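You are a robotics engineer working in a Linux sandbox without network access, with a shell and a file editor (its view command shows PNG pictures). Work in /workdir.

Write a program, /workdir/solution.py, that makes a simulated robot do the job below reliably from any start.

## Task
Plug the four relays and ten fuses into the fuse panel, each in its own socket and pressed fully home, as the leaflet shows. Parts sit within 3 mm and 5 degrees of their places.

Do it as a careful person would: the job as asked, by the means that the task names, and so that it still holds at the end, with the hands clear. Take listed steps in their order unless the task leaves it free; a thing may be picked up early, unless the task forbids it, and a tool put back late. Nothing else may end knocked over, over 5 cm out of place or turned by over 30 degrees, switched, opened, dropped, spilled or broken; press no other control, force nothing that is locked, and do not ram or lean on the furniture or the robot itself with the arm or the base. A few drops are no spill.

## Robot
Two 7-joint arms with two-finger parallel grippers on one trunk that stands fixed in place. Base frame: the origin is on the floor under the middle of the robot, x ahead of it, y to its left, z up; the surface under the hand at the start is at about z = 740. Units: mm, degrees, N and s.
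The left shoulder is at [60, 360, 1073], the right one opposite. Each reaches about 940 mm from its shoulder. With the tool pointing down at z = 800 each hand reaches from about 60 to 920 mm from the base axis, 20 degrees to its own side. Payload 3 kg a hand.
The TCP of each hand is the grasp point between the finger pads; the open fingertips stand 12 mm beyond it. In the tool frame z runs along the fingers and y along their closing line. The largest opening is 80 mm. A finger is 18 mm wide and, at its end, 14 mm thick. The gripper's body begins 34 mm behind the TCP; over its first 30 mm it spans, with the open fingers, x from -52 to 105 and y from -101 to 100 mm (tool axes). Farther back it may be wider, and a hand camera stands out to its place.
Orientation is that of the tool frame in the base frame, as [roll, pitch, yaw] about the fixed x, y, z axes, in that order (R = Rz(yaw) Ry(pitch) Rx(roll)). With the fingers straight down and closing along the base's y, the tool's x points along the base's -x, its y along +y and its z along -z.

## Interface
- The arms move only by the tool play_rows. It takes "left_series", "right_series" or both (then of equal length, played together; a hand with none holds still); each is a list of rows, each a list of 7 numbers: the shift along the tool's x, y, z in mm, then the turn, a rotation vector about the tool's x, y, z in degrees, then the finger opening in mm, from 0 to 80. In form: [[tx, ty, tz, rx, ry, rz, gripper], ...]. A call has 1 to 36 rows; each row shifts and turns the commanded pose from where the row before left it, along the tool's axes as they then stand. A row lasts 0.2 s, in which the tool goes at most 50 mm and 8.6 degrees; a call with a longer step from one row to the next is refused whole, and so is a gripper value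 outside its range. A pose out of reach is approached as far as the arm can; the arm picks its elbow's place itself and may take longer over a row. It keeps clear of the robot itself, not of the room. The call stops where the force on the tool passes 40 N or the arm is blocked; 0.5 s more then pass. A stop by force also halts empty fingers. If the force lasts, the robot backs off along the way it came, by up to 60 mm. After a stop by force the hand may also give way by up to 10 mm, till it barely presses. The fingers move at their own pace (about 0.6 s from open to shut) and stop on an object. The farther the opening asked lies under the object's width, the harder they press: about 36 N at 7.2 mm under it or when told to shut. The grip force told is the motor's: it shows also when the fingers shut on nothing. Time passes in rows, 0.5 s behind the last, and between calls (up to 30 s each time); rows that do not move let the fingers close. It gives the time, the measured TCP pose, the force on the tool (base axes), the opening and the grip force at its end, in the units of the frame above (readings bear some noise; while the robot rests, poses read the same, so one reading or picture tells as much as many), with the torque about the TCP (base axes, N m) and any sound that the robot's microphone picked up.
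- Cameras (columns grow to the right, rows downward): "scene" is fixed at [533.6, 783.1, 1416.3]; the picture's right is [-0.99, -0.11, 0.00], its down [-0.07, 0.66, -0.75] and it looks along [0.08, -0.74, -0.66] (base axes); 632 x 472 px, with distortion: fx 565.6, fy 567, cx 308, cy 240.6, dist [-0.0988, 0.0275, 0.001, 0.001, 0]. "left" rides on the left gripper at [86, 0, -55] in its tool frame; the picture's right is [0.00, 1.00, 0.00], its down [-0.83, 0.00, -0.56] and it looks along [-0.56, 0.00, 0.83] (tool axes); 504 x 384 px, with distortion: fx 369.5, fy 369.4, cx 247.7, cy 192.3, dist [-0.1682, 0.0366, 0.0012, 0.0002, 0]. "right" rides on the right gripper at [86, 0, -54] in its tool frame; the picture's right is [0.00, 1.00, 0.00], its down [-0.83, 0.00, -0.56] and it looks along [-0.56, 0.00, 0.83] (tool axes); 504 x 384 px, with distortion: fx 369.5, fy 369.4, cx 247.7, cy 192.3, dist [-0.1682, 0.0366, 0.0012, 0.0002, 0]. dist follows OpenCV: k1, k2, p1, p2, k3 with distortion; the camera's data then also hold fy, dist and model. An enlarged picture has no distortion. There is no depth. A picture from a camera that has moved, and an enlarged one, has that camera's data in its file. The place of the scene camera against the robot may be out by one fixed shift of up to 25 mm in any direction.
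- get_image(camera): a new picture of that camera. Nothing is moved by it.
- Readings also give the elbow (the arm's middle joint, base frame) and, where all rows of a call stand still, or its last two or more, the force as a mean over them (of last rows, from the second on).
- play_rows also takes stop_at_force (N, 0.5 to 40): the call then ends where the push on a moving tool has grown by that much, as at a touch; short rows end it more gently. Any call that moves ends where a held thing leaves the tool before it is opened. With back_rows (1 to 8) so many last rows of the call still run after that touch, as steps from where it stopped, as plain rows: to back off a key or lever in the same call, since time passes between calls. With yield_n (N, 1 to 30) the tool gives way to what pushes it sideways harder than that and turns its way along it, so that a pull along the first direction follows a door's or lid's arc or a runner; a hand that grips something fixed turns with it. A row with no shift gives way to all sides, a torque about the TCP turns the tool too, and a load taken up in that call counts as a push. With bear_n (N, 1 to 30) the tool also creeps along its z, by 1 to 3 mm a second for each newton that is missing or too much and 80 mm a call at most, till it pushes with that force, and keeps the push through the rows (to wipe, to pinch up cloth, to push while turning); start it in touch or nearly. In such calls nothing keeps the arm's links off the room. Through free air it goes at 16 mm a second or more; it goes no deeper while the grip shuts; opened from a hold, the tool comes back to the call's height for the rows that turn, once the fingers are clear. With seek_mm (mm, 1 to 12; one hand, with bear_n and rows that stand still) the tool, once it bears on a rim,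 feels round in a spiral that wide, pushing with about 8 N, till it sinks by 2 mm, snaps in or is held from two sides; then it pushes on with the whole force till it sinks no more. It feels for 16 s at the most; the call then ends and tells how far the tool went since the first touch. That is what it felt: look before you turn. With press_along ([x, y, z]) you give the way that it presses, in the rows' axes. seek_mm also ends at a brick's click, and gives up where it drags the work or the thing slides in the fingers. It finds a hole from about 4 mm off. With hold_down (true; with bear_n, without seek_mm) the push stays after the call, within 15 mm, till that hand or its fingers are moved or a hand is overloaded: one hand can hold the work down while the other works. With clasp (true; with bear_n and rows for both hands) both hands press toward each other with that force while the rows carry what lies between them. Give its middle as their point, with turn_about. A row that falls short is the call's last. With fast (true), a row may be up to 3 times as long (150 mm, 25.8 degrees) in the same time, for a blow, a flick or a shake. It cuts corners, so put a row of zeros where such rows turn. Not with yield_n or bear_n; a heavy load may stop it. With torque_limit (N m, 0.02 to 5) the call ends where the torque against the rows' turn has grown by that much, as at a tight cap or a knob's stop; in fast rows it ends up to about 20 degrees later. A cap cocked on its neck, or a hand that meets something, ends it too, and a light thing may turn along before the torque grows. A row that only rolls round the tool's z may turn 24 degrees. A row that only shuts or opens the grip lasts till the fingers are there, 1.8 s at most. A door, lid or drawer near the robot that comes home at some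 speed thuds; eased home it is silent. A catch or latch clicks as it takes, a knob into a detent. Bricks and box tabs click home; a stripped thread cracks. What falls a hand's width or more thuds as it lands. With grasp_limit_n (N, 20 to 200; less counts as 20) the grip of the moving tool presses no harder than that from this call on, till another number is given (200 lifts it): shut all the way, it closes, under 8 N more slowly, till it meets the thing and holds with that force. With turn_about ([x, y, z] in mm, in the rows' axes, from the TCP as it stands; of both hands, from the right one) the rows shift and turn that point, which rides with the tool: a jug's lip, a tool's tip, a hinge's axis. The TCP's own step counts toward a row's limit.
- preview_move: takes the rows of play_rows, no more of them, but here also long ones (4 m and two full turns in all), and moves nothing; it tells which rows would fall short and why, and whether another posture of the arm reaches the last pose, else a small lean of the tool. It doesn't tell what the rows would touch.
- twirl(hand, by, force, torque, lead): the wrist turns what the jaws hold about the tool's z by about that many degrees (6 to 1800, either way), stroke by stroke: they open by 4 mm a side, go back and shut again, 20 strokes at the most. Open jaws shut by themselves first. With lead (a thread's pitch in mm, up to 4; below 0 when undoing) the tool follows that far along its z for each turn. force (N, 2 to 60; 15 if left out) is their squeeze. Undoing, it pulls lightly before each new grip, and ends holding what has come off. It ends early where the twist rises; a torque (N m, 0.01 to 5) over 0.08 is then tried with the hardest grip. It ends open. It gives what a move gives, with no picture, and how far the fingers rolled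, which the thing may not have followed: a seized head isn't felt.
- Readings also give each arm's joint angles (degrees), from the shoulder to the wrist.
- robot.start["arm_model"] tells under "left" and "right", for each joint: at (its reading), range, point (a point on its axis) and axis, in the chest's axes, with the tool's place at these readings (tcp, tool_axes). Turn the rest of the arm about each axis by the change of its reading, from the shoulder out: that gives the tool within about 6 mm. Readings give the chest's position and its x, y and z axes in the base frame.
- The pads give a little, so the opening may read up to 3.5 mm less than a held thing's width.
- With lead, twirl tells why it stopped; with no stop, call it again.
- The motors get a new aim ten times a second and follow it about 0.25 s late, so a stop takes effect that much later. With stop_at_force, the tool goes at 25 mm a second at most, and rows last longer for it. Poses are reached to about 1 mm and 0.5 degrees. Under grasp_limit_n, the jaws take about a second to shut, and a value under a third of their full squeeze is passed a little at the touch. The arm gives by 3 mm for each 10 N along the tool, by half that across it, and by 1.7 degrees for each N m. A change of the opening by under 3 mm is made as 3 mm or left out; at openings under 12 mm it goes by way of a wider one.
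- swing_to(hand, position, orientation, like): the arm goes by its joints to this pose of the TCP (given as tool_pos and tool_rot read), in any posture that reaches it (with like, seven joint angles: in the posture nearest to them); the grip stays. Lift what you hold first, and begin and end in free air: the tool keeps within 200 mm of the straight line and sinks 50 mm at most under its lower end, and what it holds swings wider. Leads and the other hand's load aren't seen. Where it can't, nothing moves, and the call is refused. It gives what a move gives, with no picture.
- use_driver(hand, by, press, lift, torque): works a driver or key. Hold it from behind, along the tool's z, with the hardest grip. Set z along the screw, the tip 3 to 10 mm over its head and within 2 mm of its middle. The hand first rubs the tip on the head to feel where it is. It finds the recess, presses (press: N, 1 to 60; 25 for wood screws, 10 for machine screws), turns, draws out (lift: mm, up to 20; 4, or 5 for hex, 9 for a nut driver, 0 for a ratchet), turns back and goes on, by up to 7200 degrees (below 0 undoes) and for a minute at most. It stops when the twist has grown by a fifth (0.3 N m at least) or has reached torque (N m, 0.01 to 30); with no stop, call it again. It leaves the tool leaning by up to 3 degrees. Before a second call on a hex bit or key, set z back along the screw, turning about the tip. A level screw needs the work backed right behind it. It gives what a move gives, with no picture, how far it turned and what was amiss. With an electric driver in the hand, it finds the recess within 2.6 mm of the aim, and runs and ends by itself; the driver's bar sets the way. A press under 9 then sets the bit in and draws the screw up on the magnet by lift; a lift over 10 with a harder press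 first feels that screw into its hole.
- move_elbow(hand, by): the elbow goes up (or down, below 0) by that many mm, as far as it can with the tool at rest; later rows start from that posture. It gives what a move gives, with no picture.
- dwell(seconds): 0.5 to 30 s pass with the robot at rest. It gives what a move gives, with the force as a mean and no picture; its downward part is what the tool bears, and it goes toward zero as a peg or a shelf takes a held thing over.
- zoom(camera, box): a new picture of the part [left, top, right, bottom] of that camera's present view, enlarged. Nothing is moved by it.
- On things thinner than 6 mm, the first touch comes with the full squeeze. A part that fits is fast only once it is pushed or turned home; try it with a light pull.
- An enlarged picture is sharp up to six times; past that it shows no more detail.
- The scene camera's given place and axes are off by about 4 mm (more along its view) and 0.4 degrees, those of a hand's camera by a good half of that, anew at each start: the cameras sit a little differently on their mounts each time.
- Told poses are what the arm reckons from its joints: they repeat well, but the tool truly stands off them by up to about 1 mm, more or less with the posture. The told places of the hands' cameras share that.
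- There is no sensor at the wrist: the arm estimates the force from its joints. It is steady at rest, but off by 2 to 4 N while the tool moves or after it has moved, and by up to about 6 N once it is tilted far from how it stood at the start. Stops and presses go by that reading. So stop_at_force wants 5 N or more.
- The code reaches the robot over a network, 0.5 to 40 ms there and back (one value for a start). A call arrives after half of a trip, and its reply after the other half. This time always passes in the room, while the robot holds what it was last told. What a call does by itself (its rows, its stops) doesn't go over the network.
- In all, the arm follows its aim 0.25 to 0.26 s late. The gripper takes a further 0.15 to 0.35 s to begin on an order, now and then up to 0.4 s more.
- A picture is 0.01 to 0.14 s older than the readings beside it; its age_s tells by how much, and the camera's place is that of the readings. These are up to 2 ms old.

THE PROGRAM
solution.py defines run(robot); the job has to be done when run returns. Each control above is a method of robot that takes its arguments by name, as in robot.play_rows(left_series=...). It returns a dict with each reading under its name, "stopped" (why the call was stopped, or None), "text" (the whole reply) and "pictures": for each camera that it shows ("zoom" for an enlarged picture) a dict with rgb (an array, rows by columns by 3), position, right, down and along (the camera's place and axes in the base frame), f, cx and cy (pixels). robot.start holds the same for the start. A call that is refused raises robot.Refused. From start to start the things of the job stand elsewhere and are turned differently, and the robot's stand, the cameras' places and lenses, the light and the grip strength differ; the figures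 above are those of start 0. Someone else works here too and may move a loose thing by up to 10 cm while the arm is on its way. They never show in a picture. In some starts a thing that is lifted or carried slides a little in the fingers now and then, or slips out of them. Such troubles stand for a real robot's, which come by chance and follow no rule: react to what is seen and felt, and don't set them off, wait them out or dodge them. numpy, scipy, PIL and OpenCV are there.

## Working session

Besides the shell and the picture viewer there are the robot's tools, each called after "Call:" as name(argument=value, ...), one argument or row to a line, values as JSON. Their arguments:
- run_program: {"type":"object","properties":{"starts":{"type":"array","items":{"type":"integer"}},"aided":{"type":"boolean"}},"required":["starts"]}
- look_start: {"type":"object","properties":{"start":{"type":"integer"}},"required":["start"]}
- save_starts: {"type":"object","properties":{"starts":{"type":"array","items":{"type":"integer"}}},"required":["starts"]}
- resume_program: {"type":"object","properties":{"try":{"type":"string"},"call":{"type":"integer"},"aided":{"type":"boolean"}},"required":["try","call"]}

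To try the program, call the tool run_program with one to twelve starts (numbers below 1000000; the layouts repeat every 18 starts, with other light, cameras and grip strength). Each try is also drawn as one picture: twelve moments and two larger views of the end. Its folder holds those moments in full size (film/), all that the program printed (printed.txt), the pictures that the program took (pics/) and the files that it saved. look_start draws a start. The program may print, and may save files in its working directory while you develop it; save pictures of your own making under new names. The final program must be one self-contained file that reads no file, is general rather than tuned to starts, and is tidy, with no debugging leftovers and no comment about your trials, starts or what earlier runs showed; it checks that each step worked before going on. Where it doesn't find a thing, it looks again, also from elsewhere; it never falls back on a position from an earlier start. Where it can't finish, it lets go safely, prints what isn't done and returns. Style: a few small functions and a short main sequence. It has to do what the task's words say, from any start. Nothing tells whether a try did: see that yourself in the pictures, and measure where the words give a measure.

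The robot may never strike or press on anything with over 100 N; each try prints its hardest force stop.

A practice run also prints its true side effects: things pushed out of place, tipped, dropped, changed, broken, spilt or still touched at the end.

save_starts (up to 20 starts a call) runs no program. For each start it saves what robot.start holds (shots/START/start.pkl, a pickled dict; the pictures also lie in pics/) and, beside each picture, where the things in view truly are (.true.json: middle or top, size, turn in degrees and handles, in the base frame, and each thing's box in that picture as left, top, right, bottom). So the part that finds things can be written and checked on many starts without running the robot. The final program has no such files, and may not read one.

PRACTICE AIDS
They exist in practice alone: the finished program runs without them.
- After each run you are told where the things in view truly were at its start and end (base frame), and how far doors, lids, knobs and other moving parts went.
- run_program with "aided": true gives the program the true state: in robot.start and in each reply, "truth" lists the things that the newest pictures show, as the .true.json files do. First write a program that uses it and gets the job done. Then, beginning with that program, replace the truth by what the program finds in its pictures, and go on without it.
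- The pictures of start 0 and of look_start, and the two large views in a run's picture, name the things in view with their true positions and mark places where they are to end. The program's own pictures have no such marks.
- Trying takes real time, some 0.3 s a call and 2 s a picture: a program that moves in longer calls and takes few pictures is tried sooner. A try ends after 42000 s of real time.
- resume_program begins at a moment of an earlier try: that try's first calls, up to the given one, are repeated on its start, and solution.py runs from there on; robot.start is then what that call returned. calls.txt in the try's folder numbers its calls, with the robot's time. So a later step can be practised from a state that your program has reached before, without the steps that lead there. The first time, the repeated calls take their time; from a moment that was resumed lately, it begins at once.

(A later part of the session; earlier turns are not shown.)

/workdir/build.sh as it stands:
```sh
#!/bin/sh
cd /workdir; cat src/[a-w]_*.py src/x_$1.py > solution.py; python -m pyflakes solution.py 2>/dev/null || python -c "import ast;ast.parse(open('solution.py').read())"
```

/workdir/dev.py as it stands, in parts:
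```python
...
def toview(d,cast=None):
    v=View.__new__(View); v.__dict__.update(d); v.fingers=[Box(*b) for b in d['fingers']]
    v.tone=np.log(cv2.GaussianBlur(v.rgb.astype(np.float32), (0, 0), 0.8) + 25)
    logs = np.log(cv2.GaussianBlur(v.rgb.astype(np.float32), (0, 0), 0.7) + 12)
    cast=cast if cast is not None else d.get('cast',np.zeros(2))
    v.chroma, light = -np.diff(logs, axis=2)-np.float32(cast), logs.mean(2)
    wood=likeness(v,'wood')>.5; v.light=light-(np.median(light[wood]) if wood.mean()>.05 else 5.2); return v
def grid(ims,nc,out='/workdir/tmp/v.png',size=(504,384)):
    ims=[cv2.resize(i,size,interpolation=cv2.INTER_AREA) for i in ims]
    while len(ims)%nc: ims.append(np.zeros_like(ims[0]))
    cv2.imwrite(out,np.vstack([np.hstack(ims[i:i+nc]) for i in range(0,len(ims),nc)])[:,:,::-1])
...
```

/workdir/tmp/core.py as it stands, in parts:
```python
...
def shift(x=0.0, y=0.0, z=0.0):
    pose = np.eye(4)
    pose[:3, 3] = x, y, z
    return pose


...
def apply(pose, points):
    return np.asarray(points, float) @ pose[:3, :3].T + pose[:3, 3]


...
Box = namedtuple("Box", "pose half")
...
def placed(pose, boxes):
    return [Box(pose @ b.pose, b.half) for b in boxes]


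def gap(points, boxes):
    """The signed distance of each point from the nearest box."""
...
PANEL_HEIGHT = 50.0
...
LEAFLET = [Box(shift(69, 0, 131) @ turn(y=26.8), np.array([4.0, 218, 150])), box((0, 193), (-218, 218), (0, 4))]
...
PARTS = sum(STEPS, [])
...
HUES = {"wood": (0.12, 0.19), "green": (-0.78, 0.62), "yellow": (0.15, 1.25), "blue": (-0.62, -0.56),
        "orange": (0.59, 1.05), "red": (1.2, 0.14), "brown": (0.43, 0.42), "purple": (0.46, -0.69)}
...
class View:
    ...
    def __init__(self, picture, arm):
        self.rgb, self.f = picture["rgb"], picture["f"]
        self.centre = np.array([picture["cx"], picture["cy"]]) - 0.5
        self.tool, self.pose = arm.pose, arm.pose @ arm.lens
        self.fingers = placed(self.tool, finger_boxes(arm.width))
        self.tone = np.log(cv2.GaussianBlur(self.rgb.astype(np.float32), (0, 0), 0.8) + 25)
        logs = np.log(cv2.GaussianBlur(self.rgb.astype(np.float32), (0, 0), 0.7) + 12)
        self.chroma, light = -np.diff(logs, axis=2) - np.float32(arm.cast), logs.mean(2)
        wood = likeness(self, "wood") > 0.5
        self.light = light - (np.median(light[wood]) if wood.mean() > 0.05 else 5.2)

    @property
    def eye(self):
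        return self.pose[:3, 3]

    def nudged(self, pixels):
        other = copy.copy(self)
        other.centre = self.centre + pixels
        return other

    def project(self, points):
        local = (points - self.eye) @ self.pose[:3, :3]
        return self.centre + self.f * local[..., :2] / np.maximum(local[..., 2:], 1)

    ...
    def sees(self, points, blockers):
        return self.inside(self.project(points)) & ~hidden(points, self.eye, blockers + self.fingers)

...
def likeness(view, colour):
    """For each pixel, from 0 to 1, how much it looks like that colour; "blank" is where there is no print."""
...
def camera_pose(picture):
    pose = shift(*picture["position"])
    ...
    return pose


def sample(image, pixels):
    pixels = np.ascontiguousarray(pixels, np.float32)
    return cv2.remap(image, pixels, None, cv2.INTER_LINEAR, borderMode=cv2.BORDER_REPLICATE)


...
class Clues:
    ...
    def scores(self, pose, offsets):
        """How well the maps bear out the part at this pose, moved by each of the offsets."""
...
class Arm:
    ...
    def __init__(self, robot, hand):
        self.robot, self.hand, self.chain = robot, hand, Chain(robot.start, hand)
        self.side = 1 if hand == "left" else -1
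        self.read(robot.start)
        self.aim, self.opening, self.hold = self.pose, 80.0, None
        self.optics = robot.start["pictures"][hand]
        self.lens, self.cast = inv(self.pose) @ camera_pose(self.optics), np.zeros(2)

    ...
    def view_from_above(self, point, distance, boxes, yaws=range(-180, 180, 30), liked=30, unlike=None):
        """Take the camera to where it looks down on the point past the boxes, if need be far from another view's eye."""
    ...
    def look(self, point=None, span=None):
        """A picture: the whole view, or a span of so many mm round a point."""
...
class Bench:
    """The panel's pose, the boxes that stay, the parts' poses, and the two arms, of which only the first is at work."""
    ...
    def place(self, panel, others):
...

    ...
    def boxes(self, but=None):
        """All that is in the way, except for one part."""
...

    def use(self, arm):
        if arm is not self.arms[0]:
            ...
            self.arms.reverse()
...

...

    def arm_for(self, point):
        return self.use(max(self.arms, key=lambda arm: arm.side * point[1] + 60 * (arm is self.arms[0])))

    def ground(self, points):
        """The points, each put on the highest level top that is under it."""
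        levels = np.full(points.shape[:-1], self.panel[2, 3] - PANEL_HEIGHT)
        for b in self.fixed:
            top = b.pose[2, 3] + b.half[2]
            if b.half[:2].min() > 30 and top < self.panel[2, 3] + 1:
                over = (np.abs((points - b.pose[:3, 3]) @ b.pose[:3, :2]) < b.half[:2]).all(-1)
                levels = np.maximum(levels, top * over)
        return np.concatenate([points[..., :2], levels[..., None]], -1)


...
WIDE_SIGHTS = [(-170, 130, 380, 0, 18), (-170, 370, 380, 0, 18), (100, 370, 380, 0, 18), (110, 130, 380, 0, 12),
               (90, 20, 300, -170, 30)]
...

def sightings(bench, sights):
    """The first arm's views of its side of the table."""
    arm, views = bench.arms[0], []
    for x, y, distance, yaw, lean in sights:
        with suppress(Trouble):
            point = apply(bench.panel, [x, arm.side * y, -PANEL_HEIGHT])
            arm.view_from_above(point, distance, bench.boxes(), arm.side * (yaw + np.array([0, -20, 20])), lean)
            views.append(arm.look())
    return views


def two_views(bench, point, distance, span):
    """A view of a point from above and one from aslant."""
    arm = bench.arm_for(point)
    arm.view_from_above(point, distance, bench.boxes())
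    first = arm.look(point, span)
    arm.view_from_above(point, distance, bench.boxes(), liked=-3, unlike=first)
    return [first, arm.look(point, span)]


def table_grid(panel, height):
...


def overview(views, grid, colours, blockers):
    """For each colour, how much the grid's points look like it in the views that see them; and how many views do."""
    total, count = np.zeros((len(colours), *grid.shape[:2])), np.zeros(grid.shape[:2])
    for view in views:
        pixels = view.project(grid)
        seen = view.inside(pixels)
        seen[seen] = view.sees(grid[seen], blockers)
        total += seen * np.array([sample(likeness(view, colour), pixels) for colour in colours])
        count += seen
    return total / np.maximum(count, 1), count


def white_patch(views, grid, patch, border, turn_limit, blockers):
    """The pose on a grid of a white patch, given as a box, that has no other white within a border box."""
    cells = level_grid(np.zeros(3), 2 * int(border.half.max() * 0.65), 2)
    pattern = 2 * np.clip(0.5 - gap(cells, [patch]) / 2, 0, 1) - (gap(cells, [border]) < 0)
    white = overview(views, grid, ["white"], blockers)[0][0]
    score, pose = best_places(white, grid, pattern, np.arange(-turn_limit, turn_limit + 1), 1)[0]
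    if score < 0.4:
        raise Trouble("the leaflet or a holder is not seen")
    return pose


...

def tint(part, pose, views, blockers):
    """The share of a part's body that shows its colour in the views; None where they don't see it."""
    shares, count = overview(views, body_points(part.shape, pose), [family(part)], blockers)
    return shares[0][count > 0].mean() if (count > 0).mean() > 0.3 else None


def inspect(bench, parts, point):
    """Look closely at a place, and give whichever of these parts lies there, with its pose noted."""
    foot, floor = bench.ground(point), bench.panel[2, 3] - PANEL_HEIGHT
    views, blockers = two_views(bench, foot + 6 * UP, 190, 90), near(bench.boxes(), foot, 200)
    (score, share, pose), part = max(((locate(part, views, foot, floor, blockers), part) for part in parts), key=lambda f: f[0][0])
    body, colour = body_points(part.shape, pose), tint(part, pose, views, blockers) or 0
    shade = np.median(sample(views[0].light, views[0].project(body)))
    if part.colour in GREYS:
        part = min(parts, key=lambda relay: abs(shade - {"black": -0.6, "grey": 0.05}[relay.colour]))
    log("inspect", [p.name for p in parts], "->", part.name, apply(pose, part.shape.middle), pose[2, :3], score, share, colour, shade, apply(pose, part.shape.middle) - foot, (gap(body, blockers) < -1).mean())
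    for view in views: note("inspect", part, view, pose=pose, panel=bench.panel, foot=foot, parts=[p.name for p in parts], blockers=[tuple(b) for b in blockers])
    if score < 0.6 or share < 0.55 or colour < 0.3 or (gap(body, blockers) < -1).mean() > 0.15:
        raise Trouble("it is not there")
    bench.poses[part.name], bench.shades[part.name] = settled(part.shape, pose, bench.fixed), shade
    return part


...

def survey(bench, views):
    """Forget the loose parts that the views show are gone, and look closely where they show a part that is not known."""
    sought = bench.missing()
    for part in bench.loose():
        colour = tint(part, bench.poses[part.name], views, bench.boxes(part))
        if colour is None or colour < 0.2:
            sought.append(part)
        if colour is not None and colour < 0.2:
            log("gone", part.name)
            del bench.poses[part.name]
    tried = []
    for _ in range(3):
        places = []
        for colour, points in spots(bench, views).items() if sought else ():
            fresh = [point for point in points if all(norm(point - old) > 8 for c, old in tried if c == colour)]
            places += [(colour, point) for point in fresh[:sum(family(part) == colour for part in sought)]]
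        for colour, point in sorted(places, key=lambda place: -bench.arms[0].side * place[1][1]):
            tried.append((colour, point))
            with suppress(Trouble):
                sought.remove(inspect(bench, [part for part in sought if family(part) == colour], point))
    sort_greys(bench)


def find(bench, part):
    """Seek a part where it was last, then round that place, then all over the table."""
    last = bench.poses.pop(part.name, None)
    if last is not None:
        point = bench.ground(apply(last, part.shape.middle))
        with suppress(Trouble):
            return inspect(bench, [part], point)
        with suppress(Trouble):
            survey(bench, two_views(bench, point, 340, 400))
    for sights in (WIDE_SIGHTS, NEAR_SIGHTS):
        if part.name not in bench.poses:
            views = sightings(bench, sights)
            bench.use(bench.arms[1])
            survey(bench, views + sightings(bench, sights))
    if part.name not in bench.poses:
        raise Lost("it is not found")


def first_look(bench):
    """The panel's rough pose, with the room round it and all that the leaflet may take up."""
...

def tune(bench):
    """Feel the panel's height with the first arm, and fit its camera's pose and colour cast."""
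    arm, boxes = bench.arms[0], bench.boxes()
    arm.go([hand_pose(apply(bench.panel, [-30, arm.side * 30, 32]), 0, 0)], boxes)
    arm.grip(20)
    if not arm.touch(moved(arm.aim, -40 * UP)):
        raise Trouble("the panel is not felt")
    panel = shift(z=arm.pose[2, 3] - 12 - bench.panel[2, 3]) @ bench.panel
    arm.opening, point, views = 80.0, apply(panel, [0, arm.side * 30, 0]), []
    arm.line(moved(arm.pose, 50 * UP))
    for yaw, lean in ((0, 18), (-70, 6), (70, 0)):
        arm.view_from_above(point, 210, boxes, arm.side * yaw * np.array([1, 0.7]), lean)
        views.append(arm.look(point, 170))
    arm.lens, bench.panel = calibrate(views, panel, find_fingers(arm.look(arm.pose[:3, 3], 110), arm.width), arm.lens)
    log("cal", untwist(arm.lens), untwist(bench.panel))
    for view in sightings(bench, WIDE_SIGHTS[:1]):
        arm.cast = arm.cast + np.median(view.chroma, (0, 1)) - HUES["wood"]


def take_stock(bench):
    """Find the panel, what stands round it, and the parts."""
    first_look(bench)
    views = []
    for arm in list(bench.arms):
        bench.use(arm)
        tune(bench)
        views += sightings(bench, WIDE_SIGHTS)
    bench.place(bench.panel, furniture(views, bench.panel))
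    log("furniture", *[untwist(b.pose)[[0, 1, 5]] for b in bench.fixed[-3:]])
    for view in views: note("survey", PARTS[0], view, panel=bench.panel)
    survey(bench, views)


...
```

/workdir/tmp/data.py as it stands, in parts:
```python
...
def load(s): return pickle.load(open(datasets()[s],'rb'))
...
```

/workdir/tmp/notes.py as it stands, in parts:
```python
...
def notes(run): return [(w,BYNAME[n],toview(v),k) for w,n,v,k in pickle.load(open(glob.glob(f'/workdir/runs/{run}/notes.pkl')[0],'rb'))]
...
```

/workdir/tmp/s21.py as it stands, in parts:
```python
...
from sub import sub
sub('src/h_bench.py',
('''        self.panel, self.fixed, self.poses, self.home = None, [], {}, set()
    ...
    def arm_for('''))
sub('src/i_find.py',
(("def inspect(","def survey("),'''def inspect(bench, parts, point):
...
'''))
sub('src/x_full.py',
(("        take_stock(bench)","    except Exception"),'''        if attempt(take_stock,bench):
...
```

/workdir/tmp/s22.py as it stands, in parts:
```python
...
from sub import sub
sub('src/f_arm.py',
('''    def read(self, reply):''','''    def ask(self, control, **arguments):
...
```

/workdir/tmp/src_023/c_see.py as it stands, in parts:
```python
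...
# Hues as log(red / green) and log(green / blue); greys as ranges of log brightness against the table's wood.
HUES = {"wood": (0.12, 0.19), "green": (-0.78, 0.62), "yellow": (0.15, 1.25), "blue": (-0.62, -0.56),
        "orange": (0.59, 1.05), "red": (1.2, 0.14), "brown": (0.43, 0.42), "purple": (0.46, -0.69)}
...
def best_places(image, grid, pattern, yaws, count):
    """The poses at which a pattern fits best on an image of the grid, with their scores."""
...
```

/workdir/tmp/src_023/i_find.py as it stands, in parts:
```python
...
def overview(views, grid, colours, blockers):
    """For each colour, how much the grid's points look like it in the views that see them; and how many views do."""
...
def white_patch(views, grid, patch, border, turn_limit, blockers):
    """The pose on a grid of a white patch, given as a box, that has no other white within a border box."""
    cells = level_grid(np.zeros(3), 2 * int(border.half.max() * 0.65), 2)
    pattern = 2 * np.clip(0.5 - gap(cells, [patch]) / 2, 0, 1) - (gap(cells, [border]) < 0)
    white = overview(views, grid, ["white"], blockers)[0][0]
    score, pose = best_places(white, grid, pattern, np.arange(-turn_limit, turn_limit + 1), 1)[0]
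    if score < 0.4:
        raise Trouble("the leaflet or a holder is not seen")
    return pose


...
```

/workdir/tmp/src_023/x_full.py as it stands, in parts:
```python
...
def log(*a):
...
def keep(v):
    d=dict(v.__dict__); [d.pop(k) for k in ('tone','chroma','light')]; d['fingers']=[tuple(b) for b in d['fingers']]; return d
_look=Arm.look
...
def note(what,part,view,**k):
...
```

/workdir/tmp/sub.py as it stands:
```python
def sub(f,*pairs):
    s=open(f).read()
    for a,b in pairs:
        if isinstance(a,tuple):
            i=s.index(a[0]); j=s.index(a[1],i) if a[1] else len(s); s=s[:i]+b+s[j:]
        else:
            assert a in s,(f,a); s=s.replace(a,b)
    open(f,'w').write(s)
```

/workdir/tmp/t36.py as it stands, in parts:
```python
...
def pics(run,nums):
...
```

View /workdir/tmp/v.png

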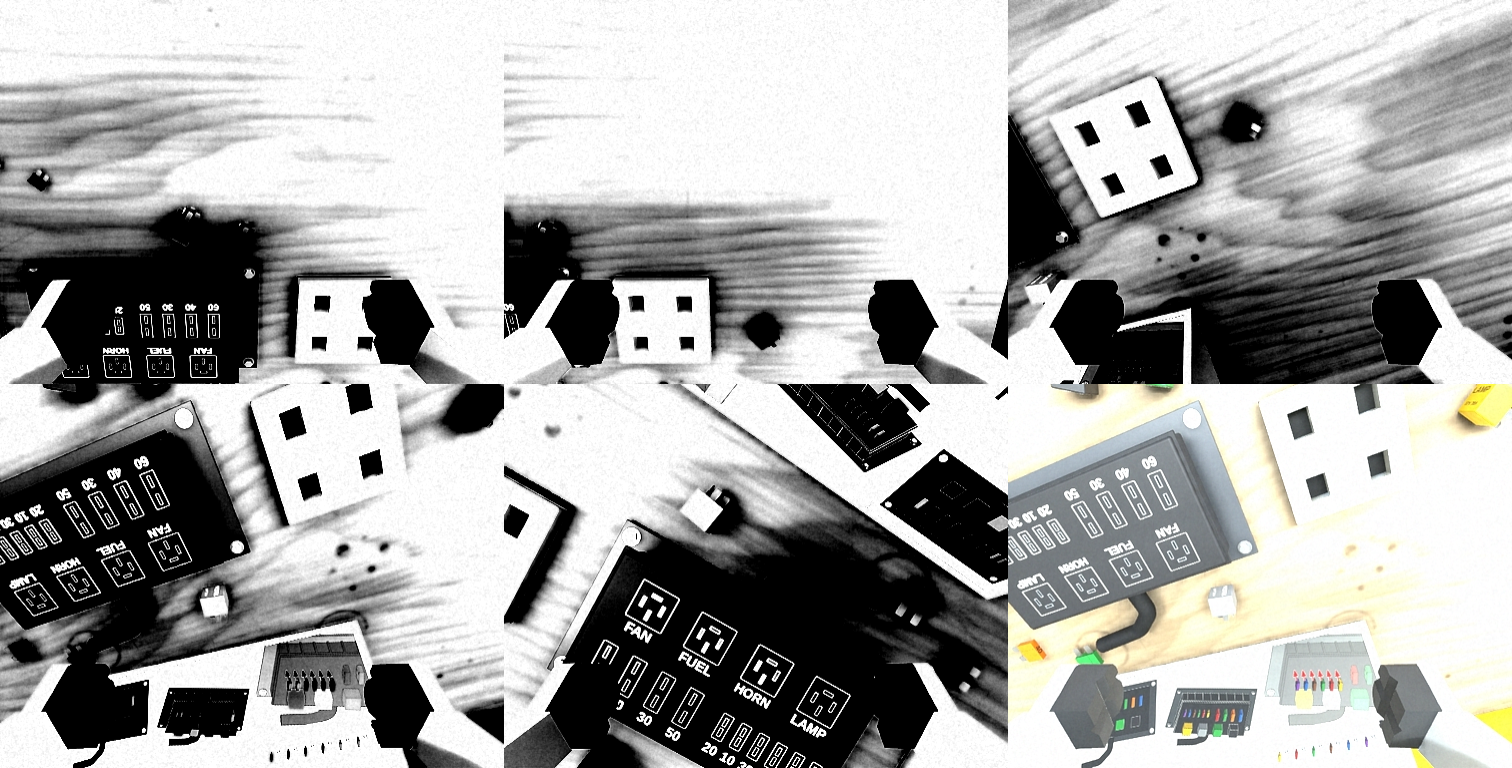

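```bash
cd /workdir; export OMP_NUM_THREADS=1 OPENBLAS_NUM_THREADS=1; cat > tmp/s23.py <<'EOF'
import sys; sys.path.insert(0,'/workdir/tmp')
from sub import sub
sub('src/c_see.py',
(('''        self.tone = np.log(''','''    @property'''),'''        self.develop(arm.cast)

    def develop(self, cast):
        """The maps of tone, hue and light against the wood's; burnt is what an overexposed picture has bleached."""
        self.tone = np.log(cv2.GaussianBlur(self.rgb.astype(np.float32), (0, 0), 0.8) + 25)
        smooth = cv2.GaussianBlur(self.rgb.astype(np.float32), (0, 0), 0.7)
        self.clipped = smooth.max(2) > 247
        self.burnt = self.clipped & (smooth.min(2) > 190)
        self.burnt &= self.burnt.mean() > 0.2
        logs = np.log(smooth + 12)
        self.chroma, light = -np.diff(logs, axis=2) - np.float32(cast), logs.mean(2)
        wood = (likeness(self, "wood") > 0.5) | self.burnt
        self.light = np.where(self.burnt, 1, light - (np.median(light[wood]) if wood.mean() > 0.05 else 5.2))

'''),
('''    pixels = np.ascontiguousarray(pixels, np.float32)
    return cv2.remap(image, pixels,''','''    image, pixels = np.asarray(image, np.float32), np.ascontiguousarray(pixels, np.float32)
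    return cv2.remap(image, pixels,'''))
sub('src/f_arm.py',
('self.lens, self.cast = inv(self.pose) @ camera_pose(self.optics), np.zeros(2)','self.lens, self.cast, self.dazzled = inv(self.pose) @ camera_pose(self.optics), np.zeros(2), False'))
sub('src/h_bench.py',
(('    def arm_for(','    def ground('),'''    def arm_for(self, point):
        """Bring in the arm that is to look at a point: the one on its side, unless only the other one sees well."""
        def merit(arm):
            stretch = max(norm(point - arm.chain.points[1]) - 880, 0)
            return arm.side * point[1] + 60 * (arm is self.arms[0]) - 1000 * arm.dazzled - 10 * stretch
        return self.use(max(self.arms, key=merit))

'''))
sub('src/i_find.py',
(('def sightings(','def two_views('),'''def sightings(bench, sights, side):
    """The first arm's views of one side of the table."""
    arm, views = bench.arms[0], []
    for x, y, distance, yaw, lean in sights:
        with suppress(Trouble):
            point = apply(bench.panel, [x, side * y, -PANEL_HEIGHT])
            turns = np.array([0, -20, 20] if side == arm.side else range(-180, 180, 30))
            arm.view_from_above(point, distance, bench.boxes(), side * (yaw + turns), lean)
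            views.append(arm.look())
    return views


def tour(bench, sights):
    """Both arms' views of their sides of the table; an arm also looks at the other side if the camera there is dazzled."""
    views = []
    for arm, other in (bench.arms[:], bench.arms[::-1]):
        bench.use(arm)
        for side in [arm.side] + [other.side] * other.dazzled:
            views += sightings(bench, sights, side)
    return views


'''),
('''        total += seen * np.array([sample(likeness(view, colour), pixels) for colour in colours])
        count += seen
    return total / np.maximum(count, 1), count
''','''        weight = seen * (1 - 0.95 * sample(view.burnt, pixels))
        total += weight * np.array([sample(likeness(view, colour), pixels) for colour in colours])
        count += weight
    return total / np.maximum(count, 0.01), count
'''),
('''    pattern = 2 * np.clip(0.5 - gap(cells, [patch]) / 2, 0, 1) - (gap(cells, [border]) < 0)
''','''    inner = np.clip(0.5 - gap(cells, [patch]) / 2, 0, 1)
    outer = (gap(cells, [border]) < 0) - inner
    pattern = inner - outer * inner.sum() / outer.sum()
'''),
("    if score < 0.4:\n","    log('white', score)\n    if score < 0.2:\n"),
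("return shares[0][count > 0].mean() if (count > 0).mean() > 0.3 else None","return shares[0][count > 0.5].mean() if (count > 0.5).mean() > 0.3 else None"),
("tint(part, pose, views, blockers) or 0\n","tint(part, pose, views, blockers)\n"),
("share < 0.55 or colour < 0.3 or (gap","share < 0.55 or colour is not None and colour < 0.3 or (gap"),
('''            views = sightings(bench, sights)
            bench.use(bench.arms[1])
            survey(bench, views + sightings(bench, sights))
''','''            survey(bench, tour(bench, sights))
'''),
(('    for view in sightings(bench, WIDE_SIGHTS[:1]):','    bench.place(bench.panel, furniture'),'''    views = sightings(bench, WIDE_SIGHTS, arm.side)
    arm.cast, arm.dazzled = arm.cast + colour_cast(bench, views), any(view.burnt.any() for view in views)
    log("cast", arm.cast, arm.dazzled, np.array([view.burnt.mean() for view in views]))


def take_stock(bench):
    """Find the panel, what stands round it, and the parts."""
    first_look(bench)
    for arm in list(bench.arms):
        bench.use(arm)
        tune(bench)
    views = tour(bench, WIDE_SIGHTS)
    for view in views: note("survey", PARTS[0], view, panel=bench.panel)
'''),
('''    for view in views: note("survey", PARTS[0], view, panel=bench.panel)
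    survey(bench, views)''','''    survey(bench, views)'''),
('def tune(bench):','''def colour_cast(bench, views):
    """How far the table's hue in the views is from that of wood."""
    grid, hues = table_grid(bench.panel, 1)[::5, ::5], [np.array([HUES["wood"]])]
    for view in views:
        pixels = view.project(grid)
        hues.append(sample(view.chroma, pixels)[view.sees(grid, bench.fixed) & (sample(view.clipped, pixels) == 0)])
    return np.median(np.vstack(hues), 0) - HUES["wood"]


def tune(bench):'''))
sub('src/x_full.py',("('tone','chroma','light')","('tone','chroma','light','burnt','clipped')"))
sub('dev.py',(("    v.tone=np.log","def grid("),"""    v.develop(cast if cast is not None else d.get('cast',np.zeros(2))); return v
"""))
EOF
python tmp/s23.py; cat > tmp/t41.py <<'EOF'
from t36 import *
from t11 import Pool
import core; core.log=lambda *a: None
def job(a):
    f,gains=a
    if '124' in f:
        D=pics('023_start124',[22,24,27,29,31,51,53,56,58,60]); panel=shift(585,0,790.5)
    else:
        N=[n for n in pickle.load(open(f,'rb')) if n[0]=='survey']; D=[n[2] for n in N]; panel=N[0][3]['panel']
    b=Bench.__new__(Bench); b.poses={}; b.place(panel,placed(panel @ shift(140, 0, -PANEL_HEIGHT), [Box(LEAFLET[0].pose, np.array([4.0, 400, 150]))]))
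    V=[]; out=f[14:26]+f' {gains}'
    for k,g in zip((0,5),gains):
        vs=[toview(dict(d,rgb=np.clip(d['rgb']*g,0,255).astype(np.uint8)),np.zeros(2)) for d in D[k:k+5]]
        c=colour_cast(b,vs); [v.develop(c) for v in vs]; V+=vs
        out+=f" dc {c-D[k].get('cast',0)} burnt {max(v.burnt.mean() for v in vs):.1f}"
    return out+' '+' '.join(f'{s}{p.astype(int)}' for s,p in scores(V,panel)[0])
if __name__=='__main__':
    F=sorted(glob.glob('/workdir/runs/02[23]*/notes.pkl'))
    for o in Pool(2).imap(job,[(f,(1,1)) for f in F]+[(f,(1.35,1.35)) for f in F[:16:2]]): print(o,flush=True)
EOF
cd tmp; time python t41.py
```

```text
022_start108 (1, 1) dc [0.01 0.02] burnt 0.0 dc [0.01 0.01] burnt 0.0 0.95[208  69  -7] 0.83[   1 -274    0] 0.76[ -1 254   0]
022_start109 (1, 1) dc [0.01 0.01] burnt 0.0 dc [0.01 0.01] burnt 0.0 0.89[166   6  -8] 0.84[  -2 -274    0] 0.79[  0 256   0]
022_start110 (1, 1) dc [0.01 0.02] burnt 0.0 dc [0.01 0.01] burnt 0.0 0.95[210 104 -13] 0.82[   0 -276    0] 0.75[ -2 256   0]
022_start111 (1, 1) dc [0.01 0.02] burnt 0.0 dc [0.02 0.01] burnt 0.0 0.89[154 -61   6] 0.83[   2 -274    0] 0.74[ -2 256   0]
022_start112 (1, 1) dc [0.01 0.03] burnt 0.0 dc [0.03 0.01] burnt 0.0 0.95[ 184 -108    3] 0.8[  -2 -274    0] 0.72[  0 256   0]
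022_start113 (1, 1) dc [0.01 0.02] burnt 0.0 dc [0.   0.01] burnt 0.0 0.93[230  24  -2] 0.85[  -2 -274    0] 0.78[  0 256   0]
022_start114 (1, 1) dc [0.01 0.02] burnt 0.0 dc [0.   0.01] burnt 0.0 0.94[216  32   7] 0.82[  -2 -274    0] 0.75[  0 254   0]
022_start115 (1, 1) dc [0.01 0.01] burnt 0.0 dc [0.   0.01] burnt 0.0 0.92[218 -73  -4] 0.85[ -15 -306    3] 0.78[ -3 256   0]
022_start116 (1, 1) dc [0.01 0.01] burnt 0.0 dc [0.   0.01] burnt 0.0 0.93[180 112   1] 0.9[  -2 -274    0] 0.81[ -2 256   0]
022_start117 (1, 1) dc [0.01 0.02] burnt 0.0 dc [0.   0.01] burnt 0.0 0.91[166 -66   1] 0.87[  -2 -276    0] 0.79[ -2 256   0]
022_start118 (1, 1) dc [0.01 0.02] burnt 0.0 dc [0.   0.01] burnt 0.0 0.94[216  94   2] 0.82[   0 -274    0] 0.74[  0 254   0]
022_start119 (1, 1) dc [0.01 0.02] burnt 0.0 dc [0.01 0.02] burnt 0.0 0.93[178  14  -1] 0.85[  -2 -274    0] 0.8[ -2 256   0]
023_start120 (1, 1) dc [0.01 0.02] burnt 0.0 dc [0.01 0.01] burnt 0.0 0.93[166 -12   0] 0.9[   1 -274    0] 0.81[ -1 256   0]
023_start121 (1, 1) dc [0.01 0.02] burnt 0.0 dc [0.01 0.01] burnt 0.0 0.93[198 -70  10] 0.81[  -2 -274    0] 0.74[  0 256   0]
023_start122 (1, 1) dc [0.01 0.02] burnt 0.0 dc [0.   0.02] burnt 0.0 0.94[ 217 -143    6] 0.85[  -1 -274    0] 0.79[ -1 256   0]
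023_start123 (1, 1) dc [0.01 0.02] burnt 0.0 dc [0.01 0.01] burnt 0.0 0.9[158  21   2] 0.83[  -3 -274    0] 0.75[ -1 256   0]
023_start124 (1, 1) dc [-0.01  0.02] burnt 0.0 dc [-0.07 -0.04] burnt 0.9 0.96[-340  360    0] 0.85[  -2 -274    0] 0.62[ -4 254   0]
023_start125 (1, 1) dc [0.01 0.02] burnt 0.0 dc [0.01 0.01] burnt 0.0 0.93[228  13   7] 0.8[   1 -274    0] 0.73[ -3 254   0]
023_start127 (1, 1) dc [0.01 0.02] burnt 0.0 dc [0.01 0.01] burnt 0.0 0.91[168  14  -9] 0.8[   0 -274    0] 0.76[  0 256   0]
023_start130 (1, 1) dc [0.01 0.02] burnt 0.0 dc [0.01 0.01] burnt 0.0 0.95[ 184 -106    3] 0.8[  -2 -274    0] 0.73[ -2 256   0]
023_start136 (1, 1) dc [0.01 0.02] burnt 0.0 dc [0.01 0.01] burnt 0.0 0.91[214 100   2] 0.86[   0 -274    0] 0.78[  0 256   0]
023_start137 (1, 1) dc [0.01 0.02] burnt 0.0 dc [0.   0.01] burnt 0.0 0.91[178  10   0] 0.85[   0 -274    0] 0.78[ -2 256   0]
022_start108 (1.35, 1.35) dc [0.01 0.03] burnt 0.2 dc [0.02 0.03] burnt 0.7 0.96[208  71  -7] 0.8[   1 -274    0] 0.74[ -1 254   0]
022_start110 (1.35, 1.35) dc [0.02 0.04] burnt 0.3 dc [0.01 0.04] burnt 0.3 0.94[210 104 -13] 0.81[   0 -276    0] 0.73[ -2 256   0]
022_start112 (1.35, 1.35) dc [0.02 0.05] burnt 0.2 dc [0.03 0.04] burnt 0.6 0.96[-340  360    0] 0.79[  -2 -274    0] 0.73[  0 256   0]
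022_start114 (1.35, 1.35) dc [0.01 0.03] burnt 0.0 dc [0.01 0.03] burnt 0.6 0.94[216  30   7] 0.82[  -2 -274    0] 0.72[  0 256   0]
022_start116 (1.35, 1.35) dc [0.01 0.03] burnt 0.4 dc [0.01 0.01] burnt 0.4 0.92[180 112   1] 0.84[  -2 -274    0] 0.8[ -2 256   0]
022_start118 (1.35, 1.35) dc [0.02 0.05] burnt 0.0 dc [0.01 0.04] burnt 0.8 0.95[-340  360    0] 0.79[   0 -274    0] 0.76[  0 254   0]
023_start120 (1.35, 1.35) dc [0.01 0.04] burnt 0.0 dc [0.02 0.04] burnt 0.5 0.92[166 -14   0] 0.88[   1 -274    0] 0.75[ -1 256   0]
023_start122 (1.35, 1.35) dc [0.01 0.03] burnt 0.0 dc [0.01 0.03] burnt 0.0 0.94[ 217 -143    6] 0.85[   1 -274    0] 0.78[ -1 256   0]
real	1m32.859s
user	2m54.554s
sys	0m2.545s
```

```bash
cd /workdir; export OMP_NUM_THREADS=1 OPENBLAS_NUM_THREADS=1; cat > tmp/s24.py <<'EOF'
import sys; sys.path.insert(0,'/workdir/tmp')
from sub import sub
sub('src/c_see.py',('"wood": (0.12, 0.19)','"wood": (0.13, 0.205)'))
sub('src/i_find.py',
('''    white = overview(views, grid, ["white"], blockers)[0][0]
    score, pose = best_places(white, grid,''','''    (white,), count = overview(views, grid, ["white"], blockers)
    score, pose = best_places((white - 0.7) * (count > 0), grid,'''))
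EOF
python tmp/s24.py; cd tmp; sed -i 's/\[(f,(1,1)) for f in F\]+/[(f,(1,1)) for f in F[1::3]]+/' t41.py; time python t41.py
```

```text
022_start109 (1, 1) dc [-0. -0.] burnt 0.0 dc [-0. -0.] burnt 0.0 0.89[166   6  -8] 0.88[  -2 -274    0] 0.81[  0 256   0]
022_start112 (1, 1) dc [0.   0.02] burnt 0.0 dc [ 0.02 -0.  ] burnt 0.0 0.96[ 184 -106    3] 0.81[  -2 -274    0] 0.73[  0 256   0]
022_start115 (1, 1) dc [-0. -0.] burnt 0.0 dc [-0.01 -0.01] burnt 0.0 0.92[218 -73  -4] 0.87[ -15 -306    3] 0.8[ -3 256   0]
022_start118 (1, 1) dc [-0.    0.01] burnt 0.0 dc [-0.01 -0.  ] burnt 0.0 0.95[216  94   2] 0.85[   0 -274    0] 0.76[  0 254   0]
023_start121 (1, 1) dc [-0.  0.] burnt 0.0 dc [-0.   -0.01] burnt 0.0 0.93[198 -68  10] 0.84[  -2 -274    0] 0.76[  0 256   0]
023_start124 (1, 1) dc [-0.02  0.  ] burnt 0.0 dc [-0.08 -0.06] burnt 0.9 0.91[198  24  -5] 0.87[  -4 -274    0] 0.71[ -4 254   0]
023_start130 (1, 1) dc [-0.    0.01] burnt 0.0 dc [-0.   -0.01] burnt 0.0 0.95[ 184 -106    3] 0.81[  -2 -274    0] 0.74[ -2 256   0]
022_start108 (1.35, 1.35) dc [0.   0.02] burnt 0.2 dc [0.01 0.02] burnt 0.7 0.95[208  69  -7] 0.83[   1 -274    0] 0.76[ -1 254   0]
022_start110 (1.35, 1.35) dc [0.01 0.03] burnt 0.3 dc [0.   0.02] burnt 0.3 0.95[210 104 -13] 0.82[   0 -276    0] 0.74[ -2 256   0]
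022_start112 (1.35, 1.35) dc [0.01 0.04] burnt 0.2 dc [0.02 0.03] burnt 0.6 0.94[ 184 -108    3] 0.8[  -2 -274    0] 0.74[  0 256   0]
022_start114 (1.35, 1.35) dc [0.   0.01] burnt 0.0 dc [0.   0.02] burnt 0.6 0.94[216  32   7] 0.84[  -2 -274    0] 0.73[  0 254   0]
022_start116 (1.35, 1.35) dc [0.   0.02] burnt 0.4 dc [-0. -0.] burnt 0.4 0.88[180 112   1] 0.74[  -2 -274    0] 0.82[ -2 256   0]
022_start118 (1.35, 1.35) dc [0.01 0.03] burnt 0.0 dc [-0.    0.02] burnt 0.8 0.94[214  96   2] 0.81[   0 -274    0] 0.73[  0 256   0]
023_start120 (1.35, 1.35) dc [0.   0.03] burnt 0.0 dc [0.01 0.02] burnt 0.5 0.93[166 -14   0] 0.9[   1 -274    0] 0.78[ -1 254   0]
023_start122 (1.35, 1.35) dc [0.   0.01] burnt 0.0 dc [-0.    0.01] burnt 0.0 0.94[ 217 -143    6] 0.86[  -1 -274    0] 0.79[ -1 256   0]
real	0m50.918s
user	1m28.020s
sys	0m1.116s
```

```bash
cd /workdir; sed -i 's/    if score < 0.2:/    if score < 0.35:/' src/i_find.py; ./build.sh full; rm -rf tmp/src_024; cp -r src tmp/src_024; f(){ grep -v -E "bear|note" runs/023_start$1/log.txt | awk -v a=$2 -v b=$3 '$1>=a && $1<=b' | grep -v "force on the tool changed" | cut -c1-175; echo; }; f 137 612 690; f 137 890 1070; f 122 1200 1320
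```

```text
613 RESULT grey relay True
620 pick yellow relay left lean 0.0 w 27.9 4.5 [828.26 241.4  758.14]
624   moved [-0.44 -0.71 -0.05] 0.12 1.84 0.94
628 TROUBLE yellow relay the fingers met something
634 inspect ['yellow relay'] -> yellow relay [825.01 234.26 753.71] [ 0. -1. -0.] 2.13 0.91 1.0 0.02 [ 0.3   0.39 14.01] 0.0
634 pick yellow relay left lean 0.0 w 27.9 4.5 [828.13 241.08 758.14]
647   moved [-0.21  0.37  0.02] 0.05 2.07 0.97
650 TROUBLE yellow relay the fingers met something
657 inspect ['yellow relay'] -> yellow relay [824.81 234.39 753.61] [ 0. -1. -0.] 1.92 0.86 1.0 0.08 [ 0.01 -0.25 13.92] 0.0
679 inspect ['yellow blade fuse'] -> yellow blade fuse [815.37 242.85 747.31] [-0.  0. -1.] 0.86 0.83 0 0.15 [ 5.56 -2.28  7.61] 0.64
679 pick yellow relay left lean 20.0 w 27.9 4.5 [827.5  240.28 759.46]

892  push [ 0.15  0.67 -0.21 -0.46  0.41 -0.  ] [ 1.1  1.1 16.9] True 28.3
896 RESULT orange maxi fuse True
919 drag green maxi fuse left 80 [830.35  28.51 780.47  -0.   164.62 -20.53] [ 0. 40.  0.] False [ 0.05 -0.01 -2.07]
922  dragged [ 1.25 37.99 -2.37] [ 1.  -3.8  2.7] None
934 inspect ['green maxi fuse'] -> green maxi fuse [827.37 111.87 747.5 ] [ 0.14  0.98 -0.15] 1.64 0.92 1.0 -0.64 [-0.97 -2.88  7.8 ] 0.0
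957 drag green maxi fuse left 80 [845.56 159.88 770.82  21.94 166.65   2.31] [ 0. 80.  0.] False [ 0.24 -0.08 -2.22]
959     stop: stopped in row 10 (left hand): the force on the tool passed its limit at 40 N (the reading [-0.7  0.9  1.7]
959  dragged [ 0.24 27.12 -5.62] [-0.7  0.9  1.7] stopped in row 10 (left hand): the force on the tool passed its limit at 40 N (the readings are from after the stop); the com
970 inspect ['green maxi fuse'] -> green maxi fuse [831.65 120.23 746.41] [ 0.2   0.98 -0.04] 1.48 0.82 1.0 -0.66 [  4.04 -18.76   6.71] 0.0
994 drag green maxi fuse left 80 [849.84 168.24 769.47  21.94 166.65   2.31] [20.71 77.27  0.  ] False [ 0.36 -0.14 -1.77]
998  dragged [20.66 76.96 -4.87] [-0.4 -2.4  4.2] None
1008 inspect ['green maxi fuse'] -> green maxi fuse [850.47 189.16 743.63] [ 0.01  1.   -0.01] 1.48 0.93 1.0 -0.59 [-1.85 -8.03  3.93] 0.0
1034 drag green maxi fuse left 0 [855.8  196.16 761.49  -0.   168.    -0.  ] [-20.71  77.27   0.  ] True [ 0.7  -0.16  0.81]
1039  dragged [-20.3   76.04   0.61] [ 0.2 -0.2  2.7] None
1046 inspect ['green maxi fuse'] -> green maxi fuse [829.72 265.72 743.87] [0.01 1.   0.  ] 1.81 0.91 1.0 -0.42 [-0.45  0.52  4.17] 0.0
1046 pick green maxi fuse left lean 0.0 w 28.9 4.5 [830.79 266.76 752.39]
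1056   moved [ 0.17 -0.19 -0.03] -0.2 1.76 0.92
1061  touch True True [ 0.23  0.03 -0.66] -0.0
1062  shut 28.3 [-12.4    0.     7.71]

1214 drag green blade fuse right 0 [834.19 -31.31 759.05 -61.68 148.9   10.88] [-56.57 -56.57   0.  ] False [1.01 0.31 0.35]
1219  dragged [-54.59 -55.19   0.35] [3.8 2.  7.2] None
1226 inspect ['green blade fuse'] -> green blade fuse [769.52 -84.92 742.22] [ 0.  1. -0.] 1.44 0.95 1.0 -0.61 [-2.72 -0.96  2.18] 0.0
1226 pick green blade fuse right lean 0.0 w 18.9 4.5 [773.02 -89.8  752.74]
1234   moved [ 0.2  -0.4  -0.02] 0.06 1.29 0.91
1237 TROUBLE green blade fuse the fingers met something
1243 inspect ['green blade fuse'] -> green blade fuse [769.36 -84.83 742.1 ] [ 0.01  1.   -0.02] 1.39 0.95 0.99 -0.62 [-0.35  0.49  2.06] 0.0
1243 pick green blade fuse right lean 0.0 w 18.9 4.5 [772.87 -89.7  752.74]
1252   moved [-0.32  0.26 -0.02] -0.03 1.5 0.86
1255 TROUBLE green blade fuse the fingers met something
1261 inspect ['green blade fuse'] -> green blade fuse [769.68 -84.61 742.11] [ 0.01  1.   -0.  ] 1.28 0.9 1.0 -0.48 [ 0.64 -0.04  2.07] 0.0
1290 drag green blade fuse right 0 [ 762.68  -84.61  757.04 -127.28  127.28    0.  ] [ -0. -80.   0.] True [1.02 0.51 0.46]
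1295  dragged [  0.32 -79.39   0.46] [2.4 2.2 3.4] None
1302 inspect ['green blade fuse'] -> green blade fuse [ 769.3  -164.88  742.01] [ 0.01  1.   -0.02] 1.32 0.92 1.0 -0.59 [-0.7  -0.88  1.97] 0.0
1302 pick green blade fuse right lean 0.0 w 18.9 4.5 [ 772.8  -169.75  752.74]
1310   moved [-0.44  0.36 -0.02] 0.15 1.58 0.92
1315  touch True False [ 0.32  0.08 -0.53] 2.46
1317  shut 17.8 [-0.07 -0.    9.52]
```

Call:
run_program(
  starts=[124,1032,1031,1013,1012],
)

```text
start 124: the program ran to its end; ended at 1712 s after 973 calls; force stops 1, the hardest at 43 N; side effects: none; picture: runs/029_start124/film.png
truly, at the start (base frame, mm): black relay middle [448.0, 57.0, 754.0], turned 150.0 degrees; green relay middle [466.0, 122.0, 754.0], turned 154.0 degrees; grey relay middle [710.0, 84.0, 754.0], turned -10.0 degrees; yellow relay middle [601.0, 389.0, 754.0], turned 41.0 degrees; orange maxi fuse middle [694.0, -194.0, 744.0], turned -94.0 degrees; green maxi fuse middle [729.0, -125.0, 744.0], turned 178.0 degrees; red maxi fuse middle [529.0, -135.0, 750.0], turned -76.0 degrees; yellow blade fuse middle [651.0, -141.0, 749.0], turned -80.0 degrees; red blade fuse middle [805.0, -281.0, 743.0], turned -11.0 degrees; green blade fuse middle [557.0, -423.0, 743.0], turned -85.0 degrees; blue blade fuse middle [724.0, -358.0, 743.0], turned 163.0 degrees; purple blade fuse middle [617.0, -180.0, 743.0], turned 134.0 degrees; relay holder middle [585.0, 255.0, 749.0], turned -90.0 degrees; fuse holder middle [585.0, -275.0, 749.0], turned -90.0 degrees; leaflet middle [878.0, 22.0, 873.0], turned -95.0 degrees
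truly, at the end (base frame, mm): black relay middle [619.0, 78.0, 798.0], turned -90.0 degrees; green relay middle [619.0, 26.0, 798.0], turned -90.0 degrees; grey relay middle [619.0, -26.0, 798.0], turned -90.0 degrees; yellow relay middle [619.0, -78.0, 798.0], turned -90.0 degrees; blue maxi fuse middle [561.0, 92.0, 796.0], turned 90.0 degrees; orange maxi fuse middle [561.0, 66.0, 795.0], turned -90.0 degrees; green maxi fuse middle [561.0, 40.0, 795.0], turned -90.0 degrees; red maxi fuse middle [561.0, 14.0, 795.0], turned -90.0 degrees; yellow blade fuse middle [660.0, -129.0, 749.0], turned 0.0 degrees; red blade fuse middle [561.0, -35.0, 793.0], turned -90.0 degrees; green blade fuse middle [561.0, -51.0, 793.0], turned -90.0 degrees; brown blade fuse middle [561.0, -68.0, 793.0], turned -90.0 degrees; blue blade fuse middle [561.0, -84.0, 794.0], turned -90.0 degrees; purple blade fuse middle [561.0, -101.0, 793.0], turned -90.0 degrees; fuse holder middle [585.0, -275.0, 749.0], turned -90.0 degrees; relay holder middle [585.0, 255.0, 749.0], turned -90.0 degrees
undone ['yellow blade fuse']

start 1032: the program ran to its end; ended at 1202 s after 800 calls; force stops 0; side effects: none; picture: runs/029_start1032/film.png
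truly, at the start (base frame, mm): black relay middle [484.0, 230.0, 754.0], turned 21.0 degrees; green relay middle [537.0, -123.0, 755.0], turned -179.0 degrees; grey relay middle [758.0, 242.0, 754.0], turned 128.0 degrees; yellow relay middle [539.0, -51.0, 757.0], turned 180.0 degrees; blue maxi fuse middle [812.0, -275.0, 744.0], turned 139.0 degrees; orange maxi fuse middle [638.0, -426.0, 744.0], turned 52.0 degrees; green maxi fuse middle [490.0, -178.0, 744.0], turned -167.0 degrees; red maxi fuse middle [485.0, -304.0, 744.0], turned 157.0 degrees; yellow blade fuse middle [412.0, -354.0, 743.0], turned 90.0 degrees; red blade fuse middle [759.0, -245.0, 743.0], turned -41.0 degrees; green blade fuse middle [399.0, -113.0, 743.0], turned -102.0 degrees; brown blade fuse middle [559.0, -329.0, 743.0], turned -73.0 degrees; blue blade fuse middle [530.0, -228.0, 743.0], turned -107.0 degrees; purple blade fuse middle [762.0, -342.0, 743.0], turned 63.0 degrees; relay holder middle [635.0, 205.0, 749.0], turned -90.0 degrees; fuse holder middle [635.0, -325.0, 749.0], turned -90.0 degrees
truly, at the end (base frame, mm): black relay middle [669.0, 28.0, 797.0], turned -90.0 degrees; green relay middle [669.0, -24.0, 798.0], turned -90.0 degrees; grey relay middle [669.0, -76.0, 797.0], turned -90.0 degrees; yellow relay middle [669.0, -128.0, 798.0], turned -90.0 degrees; blue maxi fuse middle [611.0, 42.0, 795.0], turned -90.0 degrees; orange maxi fuse middle [611.0, 16.0, 795.0], turned 90.0 degrees; green maxi fuse middle [611.0, -10.0, 796.0], turned -90.0 degrees; red maxi fuse middle [611.0, -36.0, 795.0], turned -90.0 degrees; yellow blade fuse middle [611.0, -68.0, 793.0], turned -90.0 degrees; red blade fuse middle [611.0, -85.0, 793.0], turned -90.0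 degrees; green blade fuse middle [611.0, -101.0, 793.0], turned -90.0 degrees; brown blade fuse middle [611.0, -118.0, 794.0], turned -90.0 degrees; blue blade fuse middle [611.0, -134.0, 793.0], turned -90.0 degrees; purple blade fuse middle [611.0, -151.0, 793.0], turned -90.0 degrees; fuse holder middle [635.0, -325.0, 749.0], turned -90.0 degrees
undone []

start 1031: the program ran to its end; ended at 1371 s after 865 calls; force stops 0; side effects: none; picture: runs/029_start1031/film.png
truly, at the start (base frame, mm): black relay middle [540.0, 339.0, 754.0], turned -101.0 degrees; green relay middle [453.0, 151.0, 754.0], turned -96.0 degrees; grey relay middle [819.0, 367.0, 754.0], turned -147.0 degrees; yellow relay middle [542.0, 200.0, 754.0], turned 46.0 degrees; blue maxi fuse middle [793.0, 65.0, 744.0], turned -3.0 degrees; orange maxi fuse middle [676.0, -168.0, 744.0], turned 22.0 degrees; green maxi fuse middle [784.0, -88.0, 744.0], turned -2.0 degrees; red maxi fuse middle [878.0, -394.0, 744.0], turned -41.0 degrees; yellow blade fuse middle [745.0, -148.0, 748.0], turned -90.0 degrees; red blade fuse middle [838.0, -286.0, 743.0], turned -19.0 degrees; green blade fuse middle [849.0, -211.0, 743.0], turned -72.0 degrees; brown blade fuse middle [526.0, -27.0, 743.0], turned 82.0 degrees; blue blade fuse middle [670.0, -432.0, 743.0], turned -143.0 degrees; purple blade fuse middle [596.0, -21.0, 746.0], turned -179.0 degrees; fuse holder middle [685.0, -275.0, 749.0], turned -90.0 degrees; relay holder middle [685.0, 255.0, 749.0], turned -90.0 degrees
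truly, at the end (base frame, mm): black relay middle [719.0, 78.0, 798.0], turned -90.0 degrees; grey relay middle [719.0, -26.0, 797.0], turned -90.0 degrees; yellow relay middle [719.0, -78.0, 797.0], turned -90.0 degrees; blue maxi fuse middle [661.0, 92.0, 795.0], turned 90.0 degrees; green maxi fuse middle [661.0, 40.0, 795.0], turned -90.0 degrees; green blade fuse middle [661.0, -51.0, 793.0], turned -90.0 degrees; brown blade fuse middle [661.0, -68.0, 793.0], turned -90.0 degrees; blue blade fuse middle [661.0, -84.0, 793.0], turned 90.0 degrees; purple blade fuse middle [661.0, -101.0, 793.0], turned -90.0 degrees
undone []

start 1013: the program ran to its end; ended at 1301 s after 816 calls; force stops 0; side effects: none; picture: runs/029_start1013/film.png
truly, at the start (base frame, mm): black relay middle [540.0, 339.0, 754.0], turned -101.0 degrees; green relay middle [453.0, 151.0, 754.0], turned -96.0 degrees; grey relay middle [819.0, 367.0, 754.0], turned -147.0 degrees; yellow relay middle [542.0, 200.0, 754.0], turned 46.0 degrees; blue maxi fuse middle [793.0, 66.0, 744.0], turned -3.0 degrees; orange maxi fuse middle [676.0, -168.0, 744.0], turned 22.0 degrees; green maxi fuse middle [784.0, -88.0, 744.0], turned -2.0 degrees; red maxi fuse middle [878.0, -393.0, 744.0], turned -41.0 degrees; yellow blade fuse middle [745.0, -148.0, 748.0], turned -90.0 degrees; red blade fuse middle [838.0, -286.0, 743.0], turned -19.0 degrees; green blade fuse middle [849.0, -211.0, 743.0], turned -72.0 degrees; brown blade fuse middle [526.0, -27.0, 743.0], turned 82.0 degrees; blue blade fuse middle [670.0, -431.0, 743.0], turned -143.0 degrees; purple blade fuse middle [596.0, -21.0, 746.0], turned -179.0 degrees; fuse holder middle [685.0, -275.0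, 749.0], turned -90.0 degrees; relay holder middle [685.0, 255.0, 749.0], turned -90.0 degrees
truly, at the end (base frame, mm): black relay middle [719.0, 78.0, 797.0], turned -90.0 degrees; green relay middle [719.0, 26.0, 797.0], turned -90.0 degrees; grey relay middle [719.0, -26.0, 797.0], turned -90.0 degrees; yellow relay middle [719.0, -78.0, 797.0], turned -90.0 degrees; blue maxi fuse middle [661.0, 92.0, 796.0], turned 90.0 degrees; orange maxi fuse middle [661.0, 66.0, 796.0], turned -90.0 degrees; green maxi fuse middle [661.0, 40.0, 795.0], turned -90.0 degrees; red maxi fuse middle [661.0, 14.0, 795.0], turned -90.0 degrees; yellow blade fuse middle [661.0, -18.0, 793.0], turned -90.0 degrees; red blade fuse middle [661.0, -35.0, 793.0], turned -90.0 degrees; green blade fuse middle [661.0, -51.0, 793.0], turned -90.0 degrees; brown blade fuse middle [661.0, -68.0, 793.0], turned -90.0 degrees; blue blade fuse middle [661.0, -84.0, 793.0], turned -90.0 degrees; purple blade fuse middle [661.0, -101.0, 793.0], turned -90.0 degrees
undone []

start 1012: the program ran to its end; ended at 1317 s after 864 calls; force stops 0; side effects: none; picture: runs/029_start1012/film.png
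truly, at the start (base frame, mm): black relay middle [630.0, 205.0, 758.0], turned 90.0 degrees; green relay middle [779.0, 105.0, 757.0], turned 0.0 degrees; grey relay middle [774.0, 265.0, 754.0], turned -11.0 degrees; yellow relay middle [895.0, 253.0, 754.0], turned 150.0 degrees; blue maxi fuse middle [486.0, -215.0, 744.0], turned 49.0 degrees; orange maxi fuse middle [520.0, -115.0, 744.0], turned 162.0 degrees; green maxi fuse middle [765.0, -279.0, 744.0], turned -3.0 degrees; red maxi fuse middle [822.0, -166.0, 744.0], turned -73.0 degrees; yellow blade fuse middle [848.0, -324.0, 743.0], turned -124.0 degrees; red blade fuse middle [510.0, -56.0, 743.0], turned 73.0 degrees; green blade fuse middle [569.0, -57.0, 743.0], turned -129.0 degrees; brown blade fuse middle [803.0, -112.0, 743.0], turned -68.0 degrees; purple blade fuse middle [601.0, 97.0, 747.0], turned 180.0 degrees; fuse holder middle [685.0, -225.0, 749.0], turned -90.0 degrees; relay holder middle [685.0, 305.0, 749.0], turned -90.0 degrees; leaflet middle [963.0, -51.0, 873.0], turned -87.0 degrees
truly, at the end (base frame, mm): black relay middle [719.0, 128.0, 797.0], turned -90.0 degrees; green relay middle [719.0, 76.0, 797.0], turned -90.0 degrees; grey relay middle [719.0, 24.0, 797.0], turned -90.0 degrees; yellow relay middle [719.0, -28.0, 798.0], turned -90.0 degrees; blue maxi fuse middle [661.0, 142.0, 795.0], turned -90.0 degrees; orange maxi fuse middle [661.0, 116.0, 795.0], turned -90.0 degrees; green maxi fuse middle [661.0, 90.0, 795.0], turned -90.0 degrees; red maxi fuse middle [661.0, 64.0, 795.0], turned -90.0 degrees; yellow blade fuse middle [661.0, 32.0, 793.0], turned -90.0 degrees; red blade fuse middle [661.0, 15.0, 793.0], turned -90.0 degrees; green blade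 fuse middle [661.0, -1.0, 793.0], turned -90.0 degrees; brown blade fuse middle [661.0, -18.0, 793.0], turned -90.0 degrees; blue blade fuse middle [661.0, -34.0, 793.0], turned -90.0 degrees; purple blade fuse middle [661.0, -51.0, 793.0], turned -90.0 degrees; relay holder middle [685.0, 305.0, 749.0], turned -90.0 degrees
undone []
```

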